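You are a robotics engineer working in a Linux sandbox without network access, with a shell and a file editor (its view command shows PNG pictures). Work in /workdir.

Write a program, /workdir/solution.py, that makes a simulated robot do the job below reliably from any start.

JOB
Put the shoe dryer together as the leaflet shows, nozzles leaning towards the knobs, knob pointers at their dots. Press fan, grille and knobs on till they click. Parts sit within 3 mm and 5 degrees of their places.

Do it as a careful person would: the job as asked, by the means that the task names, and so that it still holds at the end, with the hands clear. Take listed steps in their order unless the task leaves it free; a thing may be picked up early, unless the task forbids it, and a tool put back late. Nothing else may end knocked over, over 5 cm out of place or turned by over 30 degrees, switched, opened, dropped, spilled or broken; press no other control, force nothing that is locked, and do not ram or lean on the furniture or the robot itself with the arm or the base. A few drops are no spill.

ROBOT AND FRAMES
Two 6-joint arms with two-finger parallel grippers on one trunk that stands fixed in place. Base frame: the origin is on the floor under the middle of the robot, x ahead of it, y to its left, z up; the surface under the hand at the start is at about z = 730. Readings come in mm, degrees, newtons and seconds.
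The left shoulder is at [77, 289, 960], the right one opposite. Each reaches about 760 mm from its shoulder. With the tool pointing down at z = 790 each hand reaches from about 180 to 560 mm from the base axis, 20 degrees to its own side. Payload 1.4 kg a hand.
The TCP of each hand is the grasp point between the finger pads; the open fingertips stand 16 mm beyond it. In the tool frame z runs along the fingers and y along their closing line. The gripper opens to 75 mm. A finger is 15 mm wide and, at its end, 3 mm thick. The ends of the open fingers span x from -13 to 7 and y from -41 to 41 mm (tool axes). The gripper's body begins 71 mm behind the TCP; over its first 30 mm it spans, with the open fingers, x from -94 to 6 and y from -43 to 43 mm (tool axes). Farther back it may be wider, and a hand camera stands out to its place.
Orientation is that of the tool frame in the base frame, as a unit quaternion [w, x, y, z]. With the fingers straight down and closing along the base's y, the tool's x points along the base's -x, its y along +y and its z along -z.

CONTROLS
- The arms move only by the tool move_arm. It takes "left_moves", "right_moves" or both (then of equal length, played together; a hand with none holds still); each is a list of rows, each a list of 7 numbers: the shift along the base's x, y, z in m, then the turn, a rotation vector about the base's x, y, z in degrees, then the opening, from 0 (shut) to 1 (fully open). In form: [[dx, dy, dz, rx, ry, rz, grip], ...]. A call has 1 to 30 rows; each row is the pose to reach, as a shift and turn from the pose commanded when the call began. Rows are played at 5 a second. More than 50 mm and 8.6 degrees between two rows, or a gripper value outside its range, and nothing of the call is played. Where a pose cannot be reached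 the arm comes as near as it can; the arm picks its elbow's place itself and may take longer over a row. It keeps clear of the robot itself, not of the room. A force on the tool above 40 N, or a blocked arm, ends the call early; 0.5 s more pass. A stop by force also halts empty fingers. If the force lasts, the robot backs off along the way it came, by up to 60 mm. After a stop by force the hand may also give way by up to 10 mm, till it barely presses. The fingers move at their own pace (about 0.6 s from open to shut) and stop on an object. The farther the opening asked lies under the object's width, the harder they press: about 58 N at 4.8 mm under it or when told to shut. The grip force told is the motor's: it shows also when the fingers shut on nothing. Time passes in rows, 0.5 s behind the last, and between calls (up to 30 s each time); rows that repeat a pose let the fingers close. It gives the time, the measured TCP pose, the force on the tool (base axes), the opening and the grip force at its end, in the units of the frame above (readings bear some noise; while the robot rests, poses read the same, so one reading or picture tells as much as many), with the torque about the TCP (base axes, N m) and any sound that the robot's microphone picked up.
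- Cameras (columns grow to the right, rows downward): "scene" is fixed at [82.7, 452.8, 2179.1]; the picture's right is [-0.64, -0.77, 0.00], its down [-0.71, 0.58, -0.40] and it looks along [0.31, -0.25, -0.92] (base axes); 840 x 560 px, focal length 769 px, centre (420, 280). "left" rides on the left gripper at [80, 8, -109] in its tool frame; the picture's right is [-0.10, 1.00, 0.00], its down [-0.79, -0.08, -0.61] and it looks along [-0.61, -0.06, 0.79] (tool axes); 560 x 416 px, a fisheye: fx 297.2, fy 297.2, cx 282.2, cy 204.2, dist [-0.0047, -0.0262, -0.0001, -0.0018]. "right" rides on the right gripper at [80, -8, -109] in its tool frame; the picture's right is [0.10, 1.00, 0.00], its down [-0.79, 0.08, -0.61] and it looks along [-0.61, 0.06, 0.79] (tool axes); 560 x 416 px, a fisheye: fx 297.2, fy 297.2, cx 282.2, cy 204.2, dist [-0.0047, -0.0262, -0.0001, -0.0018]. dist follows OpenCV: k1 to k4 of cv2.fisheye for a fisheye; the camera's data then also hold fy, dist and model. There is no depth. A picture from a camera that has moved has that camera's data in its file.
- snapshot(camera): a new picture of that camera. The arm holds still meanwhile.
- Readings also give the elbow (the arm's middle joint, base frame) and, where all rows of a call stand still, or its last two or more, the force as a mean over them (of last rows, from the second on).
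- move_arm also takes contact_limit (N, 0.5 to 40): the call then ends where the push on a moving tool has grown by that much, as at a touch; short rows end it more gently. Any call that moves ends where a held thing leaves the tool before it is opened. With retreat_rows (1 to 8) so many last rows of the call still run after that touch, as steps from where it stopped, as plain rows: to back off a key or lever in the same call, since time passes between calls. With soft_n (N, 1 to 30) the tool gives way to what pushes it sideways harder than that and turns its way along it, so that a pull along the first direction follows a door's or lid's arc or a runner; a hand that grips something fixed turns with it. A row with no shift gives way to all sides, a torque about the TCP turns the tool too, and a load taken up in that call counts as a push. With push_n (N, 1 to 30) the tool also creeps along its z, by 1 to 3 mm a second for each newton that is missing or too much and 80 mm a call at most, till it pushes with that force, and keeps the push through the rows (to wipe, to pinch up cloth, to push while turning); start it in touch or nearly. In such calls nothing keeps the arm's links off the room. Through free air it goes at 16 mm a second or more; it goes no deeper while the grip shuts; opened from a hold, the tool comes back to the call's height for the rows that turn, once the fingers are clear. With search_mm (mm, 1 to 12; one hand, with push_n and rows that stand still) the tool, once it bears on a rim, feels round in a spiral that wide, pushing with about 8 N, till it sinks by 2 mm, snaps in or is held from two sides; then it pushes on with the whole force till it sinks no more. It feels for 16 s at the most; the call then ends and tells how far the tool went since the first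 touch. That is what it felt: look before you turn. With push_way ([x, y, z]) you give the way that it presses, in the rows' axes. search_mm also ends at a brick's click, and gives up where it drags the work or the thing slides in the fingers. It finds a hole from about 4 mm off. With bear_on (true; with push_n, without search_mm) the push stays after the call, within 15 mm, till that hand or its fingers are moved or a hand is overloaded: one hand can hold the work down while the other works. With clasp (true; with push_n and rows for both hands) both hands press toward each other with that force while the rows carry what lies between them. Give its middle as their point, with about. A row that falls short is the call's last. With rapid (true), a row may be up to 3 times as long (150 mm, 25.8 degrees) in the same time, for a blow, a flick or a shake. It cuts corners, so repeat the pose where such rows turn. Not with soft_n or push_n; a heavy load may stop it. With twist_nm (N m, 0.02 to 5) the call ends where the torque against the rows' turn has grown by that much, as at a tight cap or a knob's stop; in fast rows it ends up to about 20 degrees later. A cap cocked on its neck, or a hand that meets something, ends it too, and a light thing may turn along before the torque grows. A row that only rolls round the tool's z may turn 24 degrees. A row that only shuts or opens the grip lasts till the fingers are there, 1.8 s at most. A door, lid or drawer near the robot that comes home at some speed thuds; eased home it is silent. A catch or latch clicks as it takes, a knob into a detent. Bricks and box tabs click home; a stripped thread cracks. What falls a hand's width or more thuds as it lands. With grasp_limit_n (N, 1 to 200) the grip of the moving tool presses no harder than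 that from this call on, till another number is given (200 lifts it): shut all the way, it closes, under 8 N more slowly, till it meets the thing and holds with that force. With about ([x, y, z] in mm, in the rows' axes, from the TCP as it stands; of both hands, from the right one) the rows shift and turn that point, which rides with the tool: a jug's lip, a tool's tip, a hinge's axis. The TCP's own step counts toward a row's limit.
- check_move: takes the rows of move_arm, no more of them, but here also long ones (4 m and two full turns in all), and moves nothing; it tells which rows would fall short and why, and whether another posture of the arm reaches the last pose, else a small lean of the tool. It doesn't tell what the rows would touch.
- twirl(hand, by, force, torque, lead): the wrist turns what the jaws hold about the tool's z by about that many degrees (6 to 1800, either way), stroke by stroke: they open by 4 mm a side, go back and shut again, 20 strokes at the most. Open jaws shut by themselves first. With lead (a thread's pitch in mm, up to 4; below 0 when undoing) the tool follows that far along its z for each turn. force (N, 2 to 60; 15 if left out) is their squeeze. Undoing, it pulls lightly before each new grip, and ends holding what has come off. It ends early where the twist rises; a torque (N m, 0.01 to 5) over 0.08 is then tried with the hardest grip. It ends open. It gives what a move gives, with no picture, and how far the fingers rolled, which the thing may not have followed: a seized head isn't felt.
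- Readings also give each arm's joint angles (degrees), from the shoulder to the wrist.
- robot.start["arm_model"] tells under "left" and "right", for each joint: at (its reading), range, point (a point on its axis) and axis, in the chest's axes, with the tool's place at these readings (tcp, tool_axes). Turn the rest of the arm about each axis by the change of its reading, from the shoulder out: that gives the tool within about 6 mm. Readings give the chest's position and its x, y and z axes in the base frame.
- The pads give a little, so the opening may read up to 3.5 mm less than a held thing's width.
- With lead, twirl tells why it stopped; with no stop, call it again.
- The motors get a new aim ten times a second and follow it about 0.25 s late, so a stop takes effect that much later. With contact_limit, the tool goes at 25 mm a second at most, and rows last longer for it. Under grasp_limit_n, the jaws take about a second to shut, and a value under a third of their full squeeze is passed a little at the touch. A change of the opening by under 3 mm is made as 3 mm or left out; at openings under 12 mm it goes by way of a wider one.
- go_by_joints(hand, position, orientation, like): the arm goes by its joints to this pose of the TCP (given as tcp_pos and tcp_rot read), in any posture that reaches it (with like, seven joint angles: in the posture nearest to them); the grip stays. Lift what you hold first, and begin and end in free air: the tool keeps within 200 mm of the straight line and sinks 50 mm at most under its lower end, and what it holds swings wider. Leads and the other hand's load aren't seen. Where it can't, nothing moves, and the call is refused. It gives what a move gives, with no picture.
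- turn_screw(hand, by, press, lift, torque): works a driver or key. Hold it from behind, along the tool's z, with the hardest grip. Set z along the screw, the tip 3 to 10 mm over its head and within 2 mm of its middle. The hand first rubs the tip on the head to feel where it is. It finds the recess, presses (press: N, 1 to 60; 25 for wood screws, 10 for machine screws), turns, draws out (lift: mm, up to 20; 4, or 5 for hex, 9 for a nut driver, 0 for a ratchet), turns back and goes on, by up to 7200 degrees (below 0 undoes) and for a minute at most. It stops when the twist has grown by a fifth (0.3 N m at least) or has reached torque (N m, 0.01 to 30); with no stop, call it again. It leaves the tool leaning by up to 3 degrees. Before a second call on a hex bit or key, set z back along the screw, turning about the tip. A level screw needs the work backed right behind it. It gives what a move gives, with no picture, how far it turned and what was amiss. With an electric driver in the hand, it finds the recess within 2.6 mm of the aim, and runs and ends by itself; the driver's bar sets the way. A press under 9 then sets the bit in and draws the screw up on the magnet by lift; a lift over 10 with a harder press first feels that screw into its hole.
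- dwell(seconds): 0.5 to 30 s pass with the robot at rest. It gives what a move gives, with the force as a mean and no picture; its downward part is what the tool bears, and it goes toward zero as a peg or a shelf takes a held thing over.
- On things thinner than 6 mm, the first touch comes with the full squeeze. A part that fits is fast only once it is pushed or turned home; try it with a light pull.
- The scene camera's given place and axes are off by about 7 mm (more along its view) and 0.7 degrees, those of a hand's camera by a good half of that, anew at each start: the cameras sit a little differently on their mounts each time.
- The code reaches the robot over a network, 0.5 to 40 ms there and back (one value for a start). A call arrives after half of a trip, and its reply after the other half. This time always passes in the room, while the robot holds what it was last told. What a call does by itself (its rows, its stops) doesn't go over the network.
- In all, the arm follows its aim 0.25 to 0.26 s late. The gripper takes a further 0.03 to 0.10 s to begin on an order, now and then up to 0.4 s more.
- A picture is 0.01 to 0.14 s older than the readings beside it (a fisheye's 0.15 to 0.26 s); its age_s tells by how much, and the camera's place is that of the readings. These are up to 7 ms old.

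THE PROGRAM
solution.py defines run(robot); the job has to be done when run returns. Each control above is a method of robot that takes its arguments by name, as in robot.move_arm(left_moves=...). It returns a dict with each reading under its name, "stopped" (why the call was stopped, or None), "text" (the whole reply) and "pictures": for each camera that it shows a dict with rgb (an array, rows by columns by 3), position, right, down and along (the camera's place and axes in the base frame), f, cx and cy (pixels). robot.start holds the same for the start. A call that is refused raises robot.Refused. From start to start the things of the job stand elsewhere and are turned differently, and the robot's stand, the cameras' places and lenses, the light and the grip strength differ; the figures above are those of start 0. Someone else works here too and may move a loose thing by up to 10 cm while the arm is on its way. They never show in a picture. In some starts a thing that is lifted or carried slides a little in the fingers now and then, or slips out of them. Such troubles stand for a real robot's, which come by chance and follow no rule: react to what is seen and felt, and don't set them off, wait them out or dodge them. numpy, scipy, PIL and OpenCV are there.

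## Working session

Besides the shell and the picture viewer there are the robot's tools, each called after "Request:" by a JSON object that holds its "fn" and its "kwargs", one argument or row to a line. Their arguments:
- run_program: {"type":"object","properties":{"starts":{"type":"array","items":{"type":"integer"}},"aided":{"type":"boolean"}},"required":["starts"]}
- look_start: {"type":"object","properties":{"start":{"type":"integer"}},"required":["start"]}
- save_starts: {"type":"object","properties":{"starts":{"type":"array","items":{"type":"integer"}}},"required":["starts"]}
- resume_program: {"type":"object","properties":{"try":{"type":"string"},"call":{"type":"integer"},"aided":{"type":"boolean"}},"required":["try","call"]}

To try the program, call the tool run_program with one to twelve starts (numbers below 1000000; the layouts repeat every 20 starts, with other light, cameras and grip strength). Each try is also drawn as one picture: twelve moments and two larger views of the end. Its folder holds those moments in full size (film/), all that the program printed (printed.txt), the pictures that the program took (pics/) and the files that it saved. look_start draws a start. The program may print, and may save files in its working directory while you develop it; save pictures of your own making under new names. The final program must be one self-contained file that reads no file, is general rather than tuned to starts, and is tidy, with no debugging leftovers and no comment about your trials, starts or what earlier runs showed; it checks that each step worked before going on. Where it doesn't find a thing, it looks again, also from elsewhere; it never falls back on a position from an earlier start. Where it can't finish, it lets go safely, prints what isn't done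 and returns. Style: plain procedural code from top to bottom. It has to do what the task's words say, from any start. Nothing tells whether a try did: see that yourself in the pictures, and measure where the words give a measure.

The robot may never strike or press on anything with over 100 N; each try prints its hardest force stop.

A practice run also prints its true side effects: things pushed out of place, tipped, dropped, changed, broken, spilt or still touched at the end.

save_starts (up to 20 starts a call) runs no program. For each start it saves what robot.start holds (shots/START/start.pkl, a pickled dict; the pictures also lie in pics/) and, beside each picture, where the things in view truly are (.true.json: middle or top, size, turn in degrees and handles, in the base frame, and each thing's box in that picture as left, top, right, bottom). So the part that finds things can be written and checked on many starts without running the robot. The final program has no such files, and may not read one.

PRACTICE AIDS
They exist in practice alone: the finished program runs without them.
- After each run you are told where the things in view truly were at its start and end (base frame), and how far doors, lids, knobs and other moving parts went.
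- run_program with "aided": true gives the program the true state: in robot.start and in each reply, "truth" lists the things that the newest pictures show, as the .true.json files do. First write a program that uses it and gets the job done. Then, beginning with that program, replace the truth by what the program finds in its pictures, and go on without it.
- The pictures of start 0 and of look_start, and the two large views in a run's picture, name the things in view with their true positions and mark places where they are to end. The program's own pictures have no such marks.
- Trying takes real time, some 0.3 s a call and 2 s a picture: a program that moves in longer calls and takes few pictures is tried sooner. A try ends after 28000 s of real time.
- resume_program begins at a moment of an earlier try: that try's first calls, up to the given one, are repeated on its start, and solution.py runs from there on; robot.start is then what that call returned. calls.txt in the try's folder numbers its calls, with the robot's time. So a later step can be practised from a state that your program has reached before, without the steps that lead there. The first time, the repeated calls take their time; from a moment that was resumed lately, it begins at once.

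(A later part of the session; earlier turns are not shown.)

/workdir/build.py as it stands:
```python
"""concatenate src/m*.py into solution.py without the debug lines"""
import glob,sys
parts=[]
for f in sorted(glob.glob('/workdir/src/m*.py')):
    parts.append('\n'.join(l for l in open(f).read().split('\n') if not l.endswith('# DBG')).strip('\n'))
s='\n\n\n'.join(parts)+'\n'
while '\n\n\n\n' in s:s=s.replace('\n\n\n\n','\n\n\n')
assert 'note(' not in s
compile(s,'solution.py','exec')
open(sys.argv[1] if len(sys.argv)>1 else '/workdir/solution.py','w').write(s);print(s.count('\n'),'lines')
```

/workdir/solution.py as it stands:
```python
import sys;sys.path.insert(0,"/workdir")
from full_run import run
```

```bash
cd /workdir && sleep 420; cat tmp/dry_a.txt tmp/dry_b.txt | cut -c1-260
```

```text
0 [499.  -9.] EARLY SLIDE:l[-39.4 6.9] EARLY SLIDE:r[-0.0 -220.0] EARLY lo:rs32/120> fa:r du:r gr:l ca:l ca:l he:l ti:r lo:l lo:ls30/120> lo:r/55 lo:l lo:r/70 sh:l sh:r no:r/130> no:r> no:l/55 no:rs21/61 no:r no:r   114
1 [449.  41.] fa:r du:r gr:l ca:l ca:l he:l ti:r lo:l/105> lo:l/50 lo:l/110> lo:l/60 lo:l lo:l sh:l sh:l no:r/65 no:r/70> no:r> no:r> no:r> no:r no:rs21> no:r/51 no:r   104
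2 [399. -59.] EARLY SLIDE:r[25.7 30.6] fa:r du:r gr:r ca:l ca:l he:r ti:l lo:l lo:l/130> lo:r/60 lo:l/130> lo:r lo:l/105> lo:r/60> lo:r sh:l sh:r no:rs41/130> no:r/72 no:r no:r no:r   176
3 [499.  -9.] fa:r du:r gr:l ca:l ca:l he:l ti:r/90> ti:r lo:l/85> lo:l/55 lo:ls14/130> lo:r/55 lo:l lo:l/105> lo:l/50 sh:l sh:l/65 no:r> no:l/55 no:r> no:r/58 no:rs14> no:rs21> no:r no:r   104
4 [449.  41.] fa:l du:r gr:l ca:l ca:l SLIDE:l[-35.9 98.7] SLIDE:l[30.6 25.7] he:ls21/110> he:l/70> he:l ti:l lo:l lo:ls32/120> lo:r lo:l lo:l/120> lo:l/70 sh:l sh:r no:r no:r no:r no:r   314
5 [399.  41.] fa:r du:r gr:l ca:l ca:l he:r ti:r lo:l lo:l/90> lo:r/55 lo:l lo:l sh:l sh:l no:r/53> no:l/55 no:r no:r/95> no:l> no:l no:r   61
6 [499.  -9.] fa:r du:r gr:r ca:l ca:l/50 he:l ti:r lo:l lo:ls15/85> lo:r/60 lo:l lo:l sh:l/50 sh:l> sh:r no:r/53 no:r no:r no:r   50
10 [449.  41.] EARLY SLIDE:r[-105.0 0.0] fa:r> fa:r du:r gr:l ca:l ca:l he:l ti:l lo:l/85> lo:l lo:l/50 lo:l lo:l/120> lo:r/55 sh:l/120> sh:r/65 sh:r/55 no:r> no:l/55 no:r> no:r> no:r no:l/85> no:r> no:r no:r   122
11 [449.  -9.] fa:r du:r gr:l ca:l ca:r he:l ti:l EARLY no:rs21/95> lo:l lo:l/115> lo:r lo:l lo:l/80 sh:l sh:l/55 no:l> no:r> no:l> no:l no:r no:l no:r   123
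12 [549. -59.] EARLY lo:rs28/75> EARLY SLIDE:l[-23.9 65.8] EARLY SLIDE:l[-9.1 51.7] EARLY SLIDE:l[-6.9 39.4] EARLY no:rs21> fa:r du:r gr:r ca:l/55 ca:l> ca:r he:r ti:r lo:l/105> lo:l/50 lo:r lo:l lo:l/90 sh:l/140> sh:l/130> sh:r/70 sh:r/55 no:rs15/135> no:r/58
13 [449.  -9.] fa:r du:r gr:l ca:l ca:l he:r ti:r lo:l lo:l/100> lo:r/60 lo:l lo:l/120> lo:l/55 sh:l sh:r/50 no:rs15> no:l/55 no:r no:r/110> no:l> no:l no:r   79
14 [499.  41.] fa:l du:r gr:l ca:l ca:r he:l ti:l lo:l lo:l/115> lo:r/55 lo:l lo:l/105> lo:l/55 sh:l sh:ls30/110> sh:r/55 no:r/59> no:l/55 no:r> no:r/58 no:r/68> no:l/55 no:r   86
15 [449. -59.] EARLY lo:r> fa:r du:r gr:r ca:l ca:l he:l ti:r lo:l lo:ls14/65 lo:l lo:r sh:l sh:l/125> sh:r/55 no:r/55> no:r/100> no:r no:r/58 no:r no:r   52
16 [449.  41.] fa:l du:r gr:l ca:l ca:l he:l ti:r/110> ti:r lo:l lo:ls32/105> lo:r/55 lo:l lo:l sh:l sh:l no:r/95> no:r/85> no:l/55 no:r no:l/55> no:l no:r/95> no:r/61> no:r   99
17 [449.  41.] fa:r du:r gr:l ca:ls21 ca:l he:ls21 ti:l lo:l/120> lo:l/105> lo:l/60 lo:r/55 lo:l lo:l sh:l sh:r no:r/76 no:r no:r> no:l/55 no:r   89
18 [399.  -9.] fa:r du:r gr:r ca:l ca:l he:r ti:r lo:l lo:l/85> lo:r/60 lo:l lo:l sh:l sh:l/125> sh:r/65 no:r> no:l> no:l no:r no:r no:r   61
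19 [499.  -9.] EARLY lo:ls21/100> fa:r du:r gr:r ca:l ca:l/60> ca:r he:l ti:r lo:l lo:l/120> lo:l/60 lo:l lo:l sh:l sh:l/50> sh:r no:rs14> no:r/65 no:r no:r no:r   68
```

```bash
cd /workdir && cat src/m01_geometry.py src/m02_camera.py src/m03_kit.py src/m05_shapes.py; tail -3 tmp/dry_a.txt | cut -c1-300
```

```text
"""Put the shoe dryer together with two arms and their hand cameras.

Lengths are in mm, angles in degrees, poses are 4 x 4 matrices. All work is done in the kit frame:
its origin is the middle of the top of the dryer's base, x points away from the knobs, z up.
"""
import re

import cv2
import numpy as np
from scipy.ndimage import gaussian_filter, uniform_filter1d
from scipy.optimize import least_squares, linear_sum_assignment
from scipy.spatial.transform import Rotation

inv = np.linalg.inv
norm = np.linalg.norm
X, Y, Z = 0, 1, 2
UP = np.array([0, 0, 1.0])


# ---------------------------------------------------------------- geometry

def rot(axis, degrees):
    angle = np.radians(degrees)
    i, j = (axis + 1) % 3, (axis + 2) % 3
    pose = np.zeros(np.shape(angle) + (4, 4)) + np.eye(4)
    pose[..., i, i] = pose[..., j, j] = np.cos(angle)
    pose[..., j, i], pose[..., i, j] = np.sin(angle), -np.sin(angle)
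    return pose


def shift(x=0.0, y=0.0, z=0.0):
    pose = np.zeros(np.broadcast(x, y, z).shape + (4, 4)) + np.eye(4)
    pose[..., X, 3], pose[..., Y, 3], pose[..., Z, 3] = x, y, z
    return pose


def frame(axes, origin):
    pose = np.eye(4)
    pose[:3, :3], pose[:3, 3] = axes, origin
    return pose


def unit(vectors):
    return vectors / (norm(vectors, axis=-1, keepdims=True) + 1e-12)


def carry(pose, points):
    """Points given in a frame, expressed in the frame's parent."""
    return np.asarray(points) @ np.swapaxes(pose[..., :3, :3], -1, -2) + (
        pose[:3, 3] if pose.ndim == 2 else pose[..., None, :3, 3])


def nudge(pose, step):
    """The pose shifted by step[:3] and turned about its own origin by step[3:], in the parent's axes."""
    turn = cv2.Rodrigues(np.radians(np.asarray(step[3:], float)))[0]
    return frame(turn @ pose[:3, :3], pose[:3, 3] + step[:3])


def gap(start, end):
    """The step that nudges start into end; either may be a stack of poses."""
    turn = Rotation.from_matrix(end[..., :3, :3] @ np.swapaxes(start[..., :3, :3], -1, -2))
    return np.concatenate([end[..., :3, 3] - start[..., :3, 3], np.degrees(turn.as_rotvec())], -1)


def angle_between(a, b):
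    return np.degrees(np.arccos(np.clip(np.sum(unit(a) * unit(b), -1), -1, 1)))


def solid(x, y, half_x, half_y, bottom, top, corner=0.0):
    """An upright prism with rounded corners: (pose of its middle, half sizes, corner radius)."""
    return shift(x, y, (bottom + top) / 2), np.array([half_x, half_y, (top - bottom) / 2]), corner


def moved(pose, solids):
    return [(pose @ middle, half, corner) for middle, half, corner in solids]


def distance_to(body, points):
    """Signed distance of points from one solid."""
    middle, half, corner = body
    beyond = np.abs((points - middle[:3, 3]) @ middle[:3, :3]) - half + [corner, corner, 0]
    x, y, z = beyond[..., X], beyond[..., Y], beyond[..., Z]
    flat = np.hypot(np.maximum(x, 0), np.maximum(y, 0)) + np.minimum(np.maximum(x, y), 0) - corner
    return np.hypot(np.maximum(flat, 0), np.maximum(z, 0)) + np.minimum(np.maximum(flat, z), 0)


def hidden(eye, points, solids, grow=0.0):
    """Which points lie behind one of the solids, seen from the eye."""
    if not solids or not len(points):
        return np.zeros(len(points), bool)
    into = inv(np.array([body[0] for body in solids]))
    half = np.array([body[1] - [0.2 * body[2], 0.2 * body[2], 0] for body in solids])[:, None] + grow
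    start = carry(into, [eye])
    way = carry(into, points) - start + 1e-9
    low, high = (-half - start) / way, (half - start) / way
    enter, leave = np.minimum(low, high).max(-1), np.maximum(low, high).min(-1)
    return ((enter < leave) & (enter < 1) & (leave > 0)).any(0)


# ---------------------------------------------------------------- cameras

FINGER_Z = np.array([16, 0, -20, -40, -53.5, -68])
FINGER_FRONT = np.array([5.9, 6.3, 7.2, 7.4, 8.2, 5.0])
FINGER_BACK = np.array([-5.7, -19.6, -37.3, -56.4, -93, -88])
FINGER_INNER = np.array([0.1, 0.1, 1.3, 2.6, 2.0, 2.0])
FINGER_OUTER = np.array([3, 4.9, 9.6, 18.5, 23.8, 24])


def project(view, points):
    """Pixels of kit-frame points in a fisheye picture."""
    local = (points - view['pose'][:3, 3]) @ view['pose'][:3, :3]
    off_axis = np.hypot(local[..., X], local[..., Y]) + 1e-9
    angle = np.arctan2(off_axis, local[..., Z])
    k, square = view['dist'], np.minimum(angle, 1.3) ** 2
    scale = angle * (1 + square * (k[0] + square * (k[1] + square * (k[2] + square * k[3])))) / off_axis
    return view['centre'] + view['focal'] * local[..., :2] * scale[..., None]


def sample(image, pixels):
    """Interpolated values of an image at pixels of any shape."""
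    flat = pixels.reshape(-1, 2).astype(np.float32)
    width = min(max(len(flat), 1), 4096)
    grid = np.resize(flat, (-(-max(len(flat), 1) // width), width, 2))
    values = cv2.remap(image, grid, None, cv2.INTER_LINEAR)
    return values.reshape((-1,) + image.shape[2:])[:len(flat)].reshape(pixels.shape[:-1] + image.shape[2:])


def fill_hull(image, pixels, value=1):
    hull = cv2.convexHull(np.round(np.clip(pixels, -2000, 2000) * 8).astype(np.int32))
    cv2.fillConvexPoly(image, hull, value, shift=3)


def open_area(view, tool, width):
    """An image that is 1 where the picture shows the room, and 0 on the gripper and at the lens's rim."""
    height, columns = view['rgb'].shape[:2]
    covered = np.zeros((height, columns), np.uint8)
    for side in (1, -1):
        corners = np.array([[[x[k], side * (width / 2 + y[k]), FINGER_Z[k]] for x in (FINGER_FRONT, FINGER_BACK)
                             for y in (FINGER_INNER, FINGER_OUTER)] for k in range(len(FINGER_Z))])
        for k in range(len(corners) - 1):
            fill_hull(covered, project(view, carry(tool, corners[k:k + 2].reshape(-1, 3))))
    plate = [[x, y, z] for x in (-94, -40, 8) for y in (-50, -25, 0, 25, 50) for z in (-53, -84)]
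    fill_hull(covered, project(view, carry(tool, plate)))
    covered[int(0.84 * height):] = 1
    covered = cv2.dilate(covered, np.ones((9, 9), np.uint8))
    rows, cols = np.indices(covered.shape)
    covered[np.hypot(cols - view['centre'][0], rows - view['centre'][1]) > 0.98 * view['focal'][0]] = 1
    covered[:3], covered[:, :3], covered[:, -3:] = 1, 1, 1
    return (1 - covered).astype(np.float32)


def finger_edges(width):
    """Rows of (point, tangent) on the open fingers' outline; the picture gets darker to the tangent's right."""
    z, rows = np.arange(14, -31, -2.0), []
    for side in (1, -1):
        for x, y, sense in ((FINGER_FRONT, FINGER_OUTER - 0.45, 1), (FINGER_BACK, FINGER_INNER + 0.45, -1)):
            points = np.column_stack([np.interp(-z, -FINGER_Z, x), side * (width / 2 + np.interp(-z, -FINGER_Z, y)), z])
            rows += list(np.hstack([(points[1:] + points[:-1]) / 2, np.diff(points, axis=0) * sense * side]))
    return np.array(rows)


def edge_geometry(view, points, tangents):
    """Pixels of edge points, the edge's normals in the picture, and the pixel shift along them per mm."""
    pixels = project(view, points)
    slopes = (project(view, points[:, None] + 0.1 * np.eye(3)) - pixels[:, None]) / 0.1
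    along = unit(np.einsum('ni,nij->nj', tangents, slopes))
    normals = np.stack([-along[:, 1], along[:, 0]], 1)
    return pixels, normals, np.einsum('nij,nj->ni', slopes, normals)


def best_peak(strength, offsets, preference):
    """Sub-pixel place and height of the preferred local maximum in each row of strength."""
    before, middle, after = strength[:, :-2], strength[:, 1:-1], strength[:, 2:]
    merit = middle * preference[..., 1:-1] * ((middle >= before) & (middle > after))
    pick = np.arange(len(merit)), merit.argmax(1)
    bend = np.minimum(before[pick] - 2 * middle[pick] + after[pick], -1e-6)
    fine = np.clip((before[pick] - after[pick]) / (2 * bend), -1, 1) * (offsets[1] - offsets[0])
    return offsets[1:-1][pick[1]] + fine, merit[pick]


def motion_rows(points, slopes, pivot):
    """How each edge point's pixel offset changes with a nudge about the pivot."""
    return np.hstack([slopes, np.radians(np.cross(points - pivot, slopes))])


def robust_step(rows, offsets, scale, prior, prior_step):
    """The nudge that best explains the offsets, pulled towards prior_step; also its information matrix."""
    step = np.zeros(6)
    for _ in range(4):
        weights = 1 / (1 + ((offsets - rows @ step) / scale) ** 2) / scale ** 2
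        information = (rows.T * weights) @ rows / 6
        step = np.linalg.solve(information + prior, (rows.T * weights) @ offsets / 6 + prior @ prior_step)
    return step, information


def spread(mm, degrees):
    """Information matrix of a pose known to so many mm and degrees."""
    return np.diag(1 / np.concatenate([np.broadcast_to(mm, 3), np.broadcast_to(degrees, 3)]) ** 2)


# ---------------------------------------------------------------- the base and its board

TABLE, BOARD = -69.0, -58.0
TABLE_FRONT = -230
BASE_HALF = (85, 140)
WELL_X, WELL_RADIUS = 21, 38.7
SOCKETS = [(x, y) for x in (49, -49) for y in (98, -98)]
SLOTS = [(17, 58), (17, -58)]
SHAFTS = {'heat knob': (-57, 32), 'timer knob': (-57, -32)}
HOLDERS = [(x, y) for x in (-6, 79) for y in (195, 270, 345)] + [(x, y) for x in (-6, 89) for y in (-215, -340)]
HOLDER_TOP, HOLDER_OUTER, HOLDER_INNER = -38, (21.3, 25.3), (11.65, 15.66)
CRADLES = [(-106, 280.5), (-106, 345.7)]
CRADLE_TOP, CRADLE_OUTER, CRADLE_INNER = -46, (26.2, 14.5), (18.8, 6.6)
BOARD_MIDDLE, BOARD_HALF = (-35, 0), (160, 390)


def rectangle_edge(middle, half, z, count, brighter_outside):
    """Rows of (point, tangent) along a rectangle; the picture gets brighter to the tangent's right."""
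    rows = []
    for way in np.array([[1, 0], [0, 1], [-1, 0], [0, -1]]):
        along = np.array([-way[1], way[0]])
        for t in (np.arange(count) + 0.5) / count * 2 - 1:
            x, y = middle + way * half + along * t * (np.array(half) - 3.5)
            rows.append([x, y, z, *(along if brighter_outside else -along), 0])
    return rows


def circle_edge(middle, radius, count, brighter_outside):
    sense = 1 if brighter_outside else -1
    return [[middle[0] + radius * np.cos(t), middle[1] + radius * np.sin(t), 0, -sense * np.sin(t), sense * np.cos(t), 0]
            for t in np.arange(count) * 2 * np.pi / count]


def kit_edges():
    rows = circle_edge((WELL_X, 0), WELL_RADIUS, 32, True) + rectangle_edge(BOARD_MIDDLE, BOARD_HALF, BOARD - 1, 24, False)
    for socket in SOCKETS:
        rows += rectangle_edge(socket, (11.15, 15.15), 0, 4, True)
    for slot in SLOTS:
        rows += rectangle_edge(slot, (18.2, 6.2), 0, 4, True)
    for x, y in SHAFTS.values():
        rows += circle_edge((x, y), 14.35, 16, False) + circle_edge((x, y), 16.5, 16, True)
        rows += circle_edge((x + 21, y), 2.3, 4, True)
    for places, top, outer, inner in ((HOLDERS, HOLDER_TOP, HOLDER_OUTER, HOLDER_INNER),
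                                      (CRADLES, CRADLE_TOP, CRADLE_OUTER, CRADLE_INNER)):
        for place in places:
            rows += rectangle_edge(place, outer, top, 3, False) + rectangle_edge(place, inner, top, 3, True)
    return np.array(rows)


KIT_EDGES = kit_edges()
BASE = solid(0, 0, *BASE_HALF, BOARD, 0, 20)
GROUND = [solid(0, 0, 2000, 2000, TABLE - 300, TABLE), solid(*BOARD_MIDDLE, *BOARD_HALF, TABLE, BOARD)]
WALLS = [solid(0, 940, 2000, 300, TABLE, 1500), solid(900, 0, 300, 2000, TABLE, 1500)]
CLOTH = moved(shift(135, -535) @ rot(Z, -58), [solid(0, 0, 120, 55, TABLE, TABLE + 35, 45)])
FIXTURES = ([BASE] + [solid(*at, *HOLDER_OUTER, BOARD, HOLDER_TOP) for at in HOLDERS]
            + [solid(*at, *CRADLE_OUTER, BOARD, CRADLE_TOP) for at in CRADLES])
HOLES = ([solid(*at, 11, 15, -30, 9) for at in SOCKETS] + [solid(*at, 18, 6, -30, 9) for at in SLOTS]
         + [solid(WELL_X, 0, WELL_RADIUS, WELL_RADIUS, -45, 9, WELL_RADIUS)])
WELL_WALLS = [body for turn in range(0, 360, 45)
              for body in moved(shift(WELL_X) @ rot(Z, turn), [solid(WELL_RADIUS + 20, 0, 20, 30, BOARD, 0)])]


def around(solids, point):
    """The solids as they matter for a part at this point: in the well, its walls stand for the base."""
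    if norm((point - HOLES[-1][0][:3, 3])[:2]) > 20:
        return solids
    return [body for body in solids if body is not BASE] + WELL_WALLS


def find_base(view):
    """Camera pose from matching the pattern of the base's top in the picture, and the match's quality."""
    cell, size = 2.0, 170
    x, y = (np.indices((2 * size + 1, 2 * size + 1)) - size) * cell
    pixels = project(view, np.stack([x, y, 0 * x], -1))
    seen = sample(view['open'], pixels) > 0.99
    top = sample(view['rgb'].min(2), pixels)
    top = np.where(seen, top, np.percentile(top[seen], 75)).astype(np.float32)
    x, y = (np.indices((105, 161)) - np.array([52, 80])[:, None, None]) * cell
    best = -1, view['pose']
    for yaw in range(-12, 13, 3):
        for scale in (0.88, 0.94, 1, 1.06, 1.12):
            points = carry(rot(Z, -yaw), np.stack([x, y, 0 * x - 1], -1)) / scale
            pattern = (distance_to(BASE, points) < 0) & np.all([distance_to(hole, points) > 0 for hole in HOLES], 0)
            _, score, _, (column, row) = cv2.minMaxLoc(
                cv2.matchTemplate(top, pattern.astype(np.float32), cv2.TM_CCOEFF_NORMED))
            if score > best[0]:
                pose = rot(Z, -yaw) @ shift(-(row + 52 - size) * cell, -(column + 80 - size) * cell) @ view['pose']
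                pose[:3, 3] /= scale
                best = score, pose
    return best[1], best[0]


def fit_camera(view, reaches, screens, edges=KIT_EDGES, prior=spread(15, 4)):
    """Move the view's pose until the kit's edges fall on the picture's; gives information and edges matched."""
    start = view['pose']
    edges = edges[~hidden(start[:3, 3], edges[:, :3], screens, 2)]
    edges = edges[(edges[:, Z] == 0) | ~hidden(start[:3, 3], edges[:, :3], [BASE], 2)]
    for reach in reaches:
        pixels, normals, slopes = edge_geometry(view, edges[:, :3], edges[:, 3:])
        offsets = np.arange(-reach - 1.25, reach + 1.3, 0.5)
        colours = sample(view['rgb'], pixels[:, None] + offsets[:, None] * normals[:, None])
        profile = np.where(edges[:, Z, None] == 0, colours.min(2), colours[..., 0])
        offsets = (offsets[3:] + offsets[:-3]) / 2
        found, strength = best_peak(profile[:, 3:] - profile[:, :-3], offsets, np.exp(-0.5 * (offsets / reach) ** 2))
        in_view = sample(view['open'], pixels) > 0.99
        use = in_view & (strength > 7)
        rows = -motion_rows(edges[use, :3], slopes[use], view['pose'][:3, 3])
        step, information = robust_step(rows, found[use], reach / 4, prior, gap(view['pose'], start))
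        view['pose'] = nudge(view['pose'], step)
    matched = int(np.sum(np.abs(found[use] - rows @ step) < 0.5))
    return information, matched, matched / max(in_view.sum(), 1)


# ---------------------------------------------------------------- the parts' shapes

GROUND_HUE, WHITE, UNSURE, GREY, TEAL, GREEN, YELLOW, ORANGE, RED, BLUE = range(10)
SPIGOT = 18
SPIGOT_SECTIONS = [(9.3, 13.2, 2, 0), (10.8, 14.7, 3, 3.2), (10.8, 14.7, 3, SPIGOT)]
# Sections of the nozzle: x and z of the middle, lean, half sizes, corner radius.
NOZZLE_SECTIONS = [(0, 18, 0, 13.8, 17.8, 6), (0.3, 32, 8, 13.6, 17.4, 5.5), (-1.6, 45.4, 19, 13, 18.1, 6.8),
                   (-7.6, 58.3, 31, 11, 19.8, 8), (-18.2, 70.3, 42, 8.8, 20.6, 8.5),
                   (-31.6, 79.7, 49, 4.8, 18.4, 4.5), (-41.3, 85.6, 55, 1.1, 8.6, 1)]


def ring(half_x, half_y, corner, z, count=16):
    angles = (np.arange(count) + 0.5) * 2 * np.pi / count
    out = np.stack([np.cos(angles), np.sin(angles)], 1)
    flat = np.sign(out) * [half_x - corner, half_y - corner] + out * corner / np.cos(np.pi / count)
    return np.column_stack([flat, np.full(count, z)])


def along_edges(starts, ends, *normals):
    """Rows of (point, tangent, normals...) every few mm along the edges."""
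    rows = []
    for start, end, *sides in zip(starts, ends, *normals):
        count = int(norm(end - start) / 3.5) + 1
        rows += [np.concatenate([start + (end - start) * (k + 0.5) / count, unit(end - start), *sides])
                 for k in range(count)]
    return np.array(rows)


def convex_edges(rings):
    """Rows of (point, tangent, the two faces' normals) on the outward edges of a skin over the rings."""
    rings = np.array(rings)
    rings = np.concatenate([0 * rings[:1] + rings[0].mean(0), rings, 0 * rings[:1] + rings[-1].mean(0)])
    ahead = np.roll(rings, -1, 1)
    faces = unit(np.cross(ahead[1:] - rings[:-1], rings[1:] - ahead[:-1]))
    edges = [(rings[1:-2], rings[2:-1], np.roll(faces, 1, 1)[1:-1], faces[1:-1]),
             (ahead[1:-1], rings[1:-1], faces[:-1], faces[1:])]
    rows = np.vstack([along_edges(*(column.reshape(-1, 3) for column in edge)) for edge in edges])
    return rows[np.sum(np.cross(rows[:, 6:9], rows[:, 9:]) * rows[:, 3:6], 1) > 0.01]


def box_creases(half_x, half_y, corner, bottom, top):
    """Rows of (point, tangent, lighter face's normal, darker face's normal) on a prism's edges, both ways."""
    middle, half = np.array([0, 0, (bottom + top) / 2]), np.array([half_x, half_y, (top - bottom) / 2])
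    normals = np.vstack([np.eye(3), -np.eye(3)])
    light, dark = np.transpose([(a, b) for a in normals for b in normals if a @ b == 0], (1, 0, 2))
    way = np.cross(dark, light)
    centres = middle + (light + dark) * (half - 0.3 * corner * np.abs(way[:, Z:]))
    return along_edges(centres - way * (half - corner), centres + way * (half - corner), light, dark)


def skin(rings):
    """Points about 2 mm apart on the faces between the rings."""
    points = []
    for low, high in zip(rings, rings[1:]):
        for line in np.linspace(low, high, int(norm(high - low, axis=1).max() / 2) + 2):
            loop = np.vstack([line, line[:1]])
            run = np.concatenate([[0], np.cumsum(norm(np.diff(loop, axis=0), axis=1))])
            points += zip(*(np.interp(np.arange(0, run[-1], 2), run, column) for column in loop.T))
    return np.array(points)


def new_shape(hue, rings, solids, marks=np.zeros((0, 12))):
    """Edges, solids and sample points of a part. marks: edges within the outline, as from box_creases."""
    edges = convex_edges(rings)
    outward = unit(edges[:, 6:9] + edges[:, 9:])
    picks = [0]
    while len(picks) < 56:
        picks.append(int(norm(edges[:, None, :3] - edges[picks, :3], axis=2).min(1).argmax()))
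    points = edges[picks, :3]
    return {'hue': hue, 'edges': edges, 'solids': solids, 'middle': points.mean(0), 'marks': marks, 'skin': skin(rings),
            'inside': points - 2.5 * outward[picks], 'outside': points + 9 * outward[picks],
            'spheres': np.column_stack([points - 2 * outward[picks], np.full(len(picks), 2.0)])}


def duct_shape(length):
    sections = SPIGOT_SECTIONS + [(13.9, 17.9, 4.4, SPIGOT), (13.9, 17.9, 4.4, length)]
    solids = [solid(0, 0, 10.8, 14.7, 0, SPIGOT, 3), solid(0, 0, 13.9, 17.9, SPIGOT, length, 4.4)]
    mouth, up = ring(11.15, 15.15, 3, length), np.tile([0, 0, 1], (16, 1))
    body, spigot = box_creases(13.9, 17.9, 4.4, SPIGOT, length), box_creases(10.3, 14.2, 3, 0, SPIGOT)
    creases = np.vstack([body, spigot[spigot[:, Z] == 0]])
    marks = np.vstack([along_edges(mouth, np.roll(mouth, -1, 0), up, up), creases[creases[:, 8] == 0]])
    return new_shape(GREY, [ring(*section) for section in sections], solids, marks)


def nozzle_shape():
    rings = [ring(*section) for section in SPIGOT_SECTIONS]
    rings += [carry(shift(x, 0, z) @ rot(Y, -lean), ring(*size, 0)) for x, z, lean, *size in NOZZLE_SECTIONS]
    solids = [solid(0, 0, 10.8, 14.7, 0, SPIGOT, 3)]
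    for low, high in zip(np.array(NOZZLE_SECTIONS), np.array(NOZZLE_SECTIONS)[1:]):
        (dx, dz), (x, z, _, half_x, half_y, corner) = (high - low)[:2], (low + high) / 2
        piece = solid(0, 0, half_x, half_y, -np.hypot(dx, dz) / 2, np.hypot(dx, dz) / 2, corner)
        solids += moved(shift(x, 0, z) @ rot(Y, np.degrees(np.arctan2(dx, dz))), [piece])
    return new_shape(TEAL, rings, solids)


def round_shape(hue, outline):
    """A turned part from its outline of (radius, z), two entries for each step."""
    steps = zip(outline[::2], outline[1::2])
    solids = [solid(0, 0, (r0 + r1) / 2, (r0 + r1) / 2, z0, z1, (r0 + r1) / 2) for (r0, z0), (r1, z1) in steps]
    return new_shape(hue, [ring(r, r, r, z, 32) for r, z in outline], solids)


KNOB_OUTLINE = [(13.3, 0), (11.15, 17.6)]
SHAPES = {
    'fan wheel': round_shape(ORANGE, [(30.3, 0), (30.3, 14), (7.75, 14), (7.75, 25)]),
    'dust filter': round_shape(YELLOW, [(38.1, 0), (38.1, 3.2), (7.6, 3.2), (7.6, 13.7)]),
    'grille': round_shape(GREY, [(38.2, 0), (38.2, 5.8), (42.9, 5.8), (42.9, 12.5), (10, 12.5), (10, 27)]),
    'cartridge': new_shape(GREEN, [ring(18, 6, 2.4, z) for z in (0, 44)], [solid(0, 0, 18, 6, 0, 44, 2.4)]),
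    'heat knob': round_shape(RED, KNOB_OUTLINE),
    'timer knob': round_shape(BLUE, KNOB_OUTLINE),
    'long duct': duct_shape(103),
    'short duct': duct_shape(78),
    'nozzle': nozzle_shape(),
}
for name, shape in SHAPES.items():
    shape['shades'] = {'long duct': (0.42, 9), 'short duct': (0, 0.42), 'grille': (0, 0.5)}.get(name, (0, 9))
    shape['period'] = 360 if name.endswith(('knob', 'nozzle')) else 180 if name.endswith(('duct', 'cartridge')) else 1
COUNTS = {'cartridge': 2, 'long duct': 4, 'short duct': 2, 'nozzle': 4}


4 [449.  41.] fa:l du:r gr:l ca:l ca:l SLIDE:l[-35.9 98.7] SLIDE:l[30.6 25.7] he:ls21/110> he:l/70> he:l ti:l lo:l lo:ls32/120> lo:r lo:l lo:l/120> lo:l/70 sh:l sh:r no:r no:r no:r no:r   314
5 [399.  41.] fa:r du:r gr:l ca:l ca:l he:r ti:r lo:l lo:l/90> lo:r/55 lo:l lo:l sh:l sh:l no:r/53> no:l/55 no:r no:r/95> no:l> no:l no:r   61
6 [499.  -9.] fa:r du:r gr:r ca:l ca:l/50 he:l ti:r lo:l lo:ls15/85> lo:r/60 lo:l lo:l sh:l/50 sh:l> sh:r no:r/53 no:r no:r no:r   50
```

```bash
cd /workdir; ps aux | grep t39 | head; cat tmp/dry_a.txt | tail -3 | cut -c1-400; python3 build.py tmp/built.py; python3 -m pyflakes tmp/built.py 2>&1 | head
```

```text
agent    10565  0.0  0.0   4320  2680 ?        S    13:04   0:00 grep t39
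5 [399.  41.] fa:r du:r gr:l ca:l ca:l he:r ti:r lo:l lo:l/90> lo:r/55 lo:l lo:l sh:l sh:l no:r/53> no:l/55 no:r no:r/95> no:l> no:l no:r   61
6 [499.  -9.] fa:r du:r gr:r ca:l ca:l/50 he:l ti:r lo:l lo:ls15/85> lo:r/60 lo:l lo:l sh:l/50 sh:l> sh:r no:r/53 no:r no:r no:r   50
7 [449.  91.] EARLY sh:l/120> fa:r du:r gr:l ca:l ca:l he:l ti:l lo:l lo:l lo:l lo:l sh:l sh:r/50 no:l no:r/105> no:l> no:r> no:l> no:r no:l no:l   90
2482 lines
python3.13: No module named pyflakes
```

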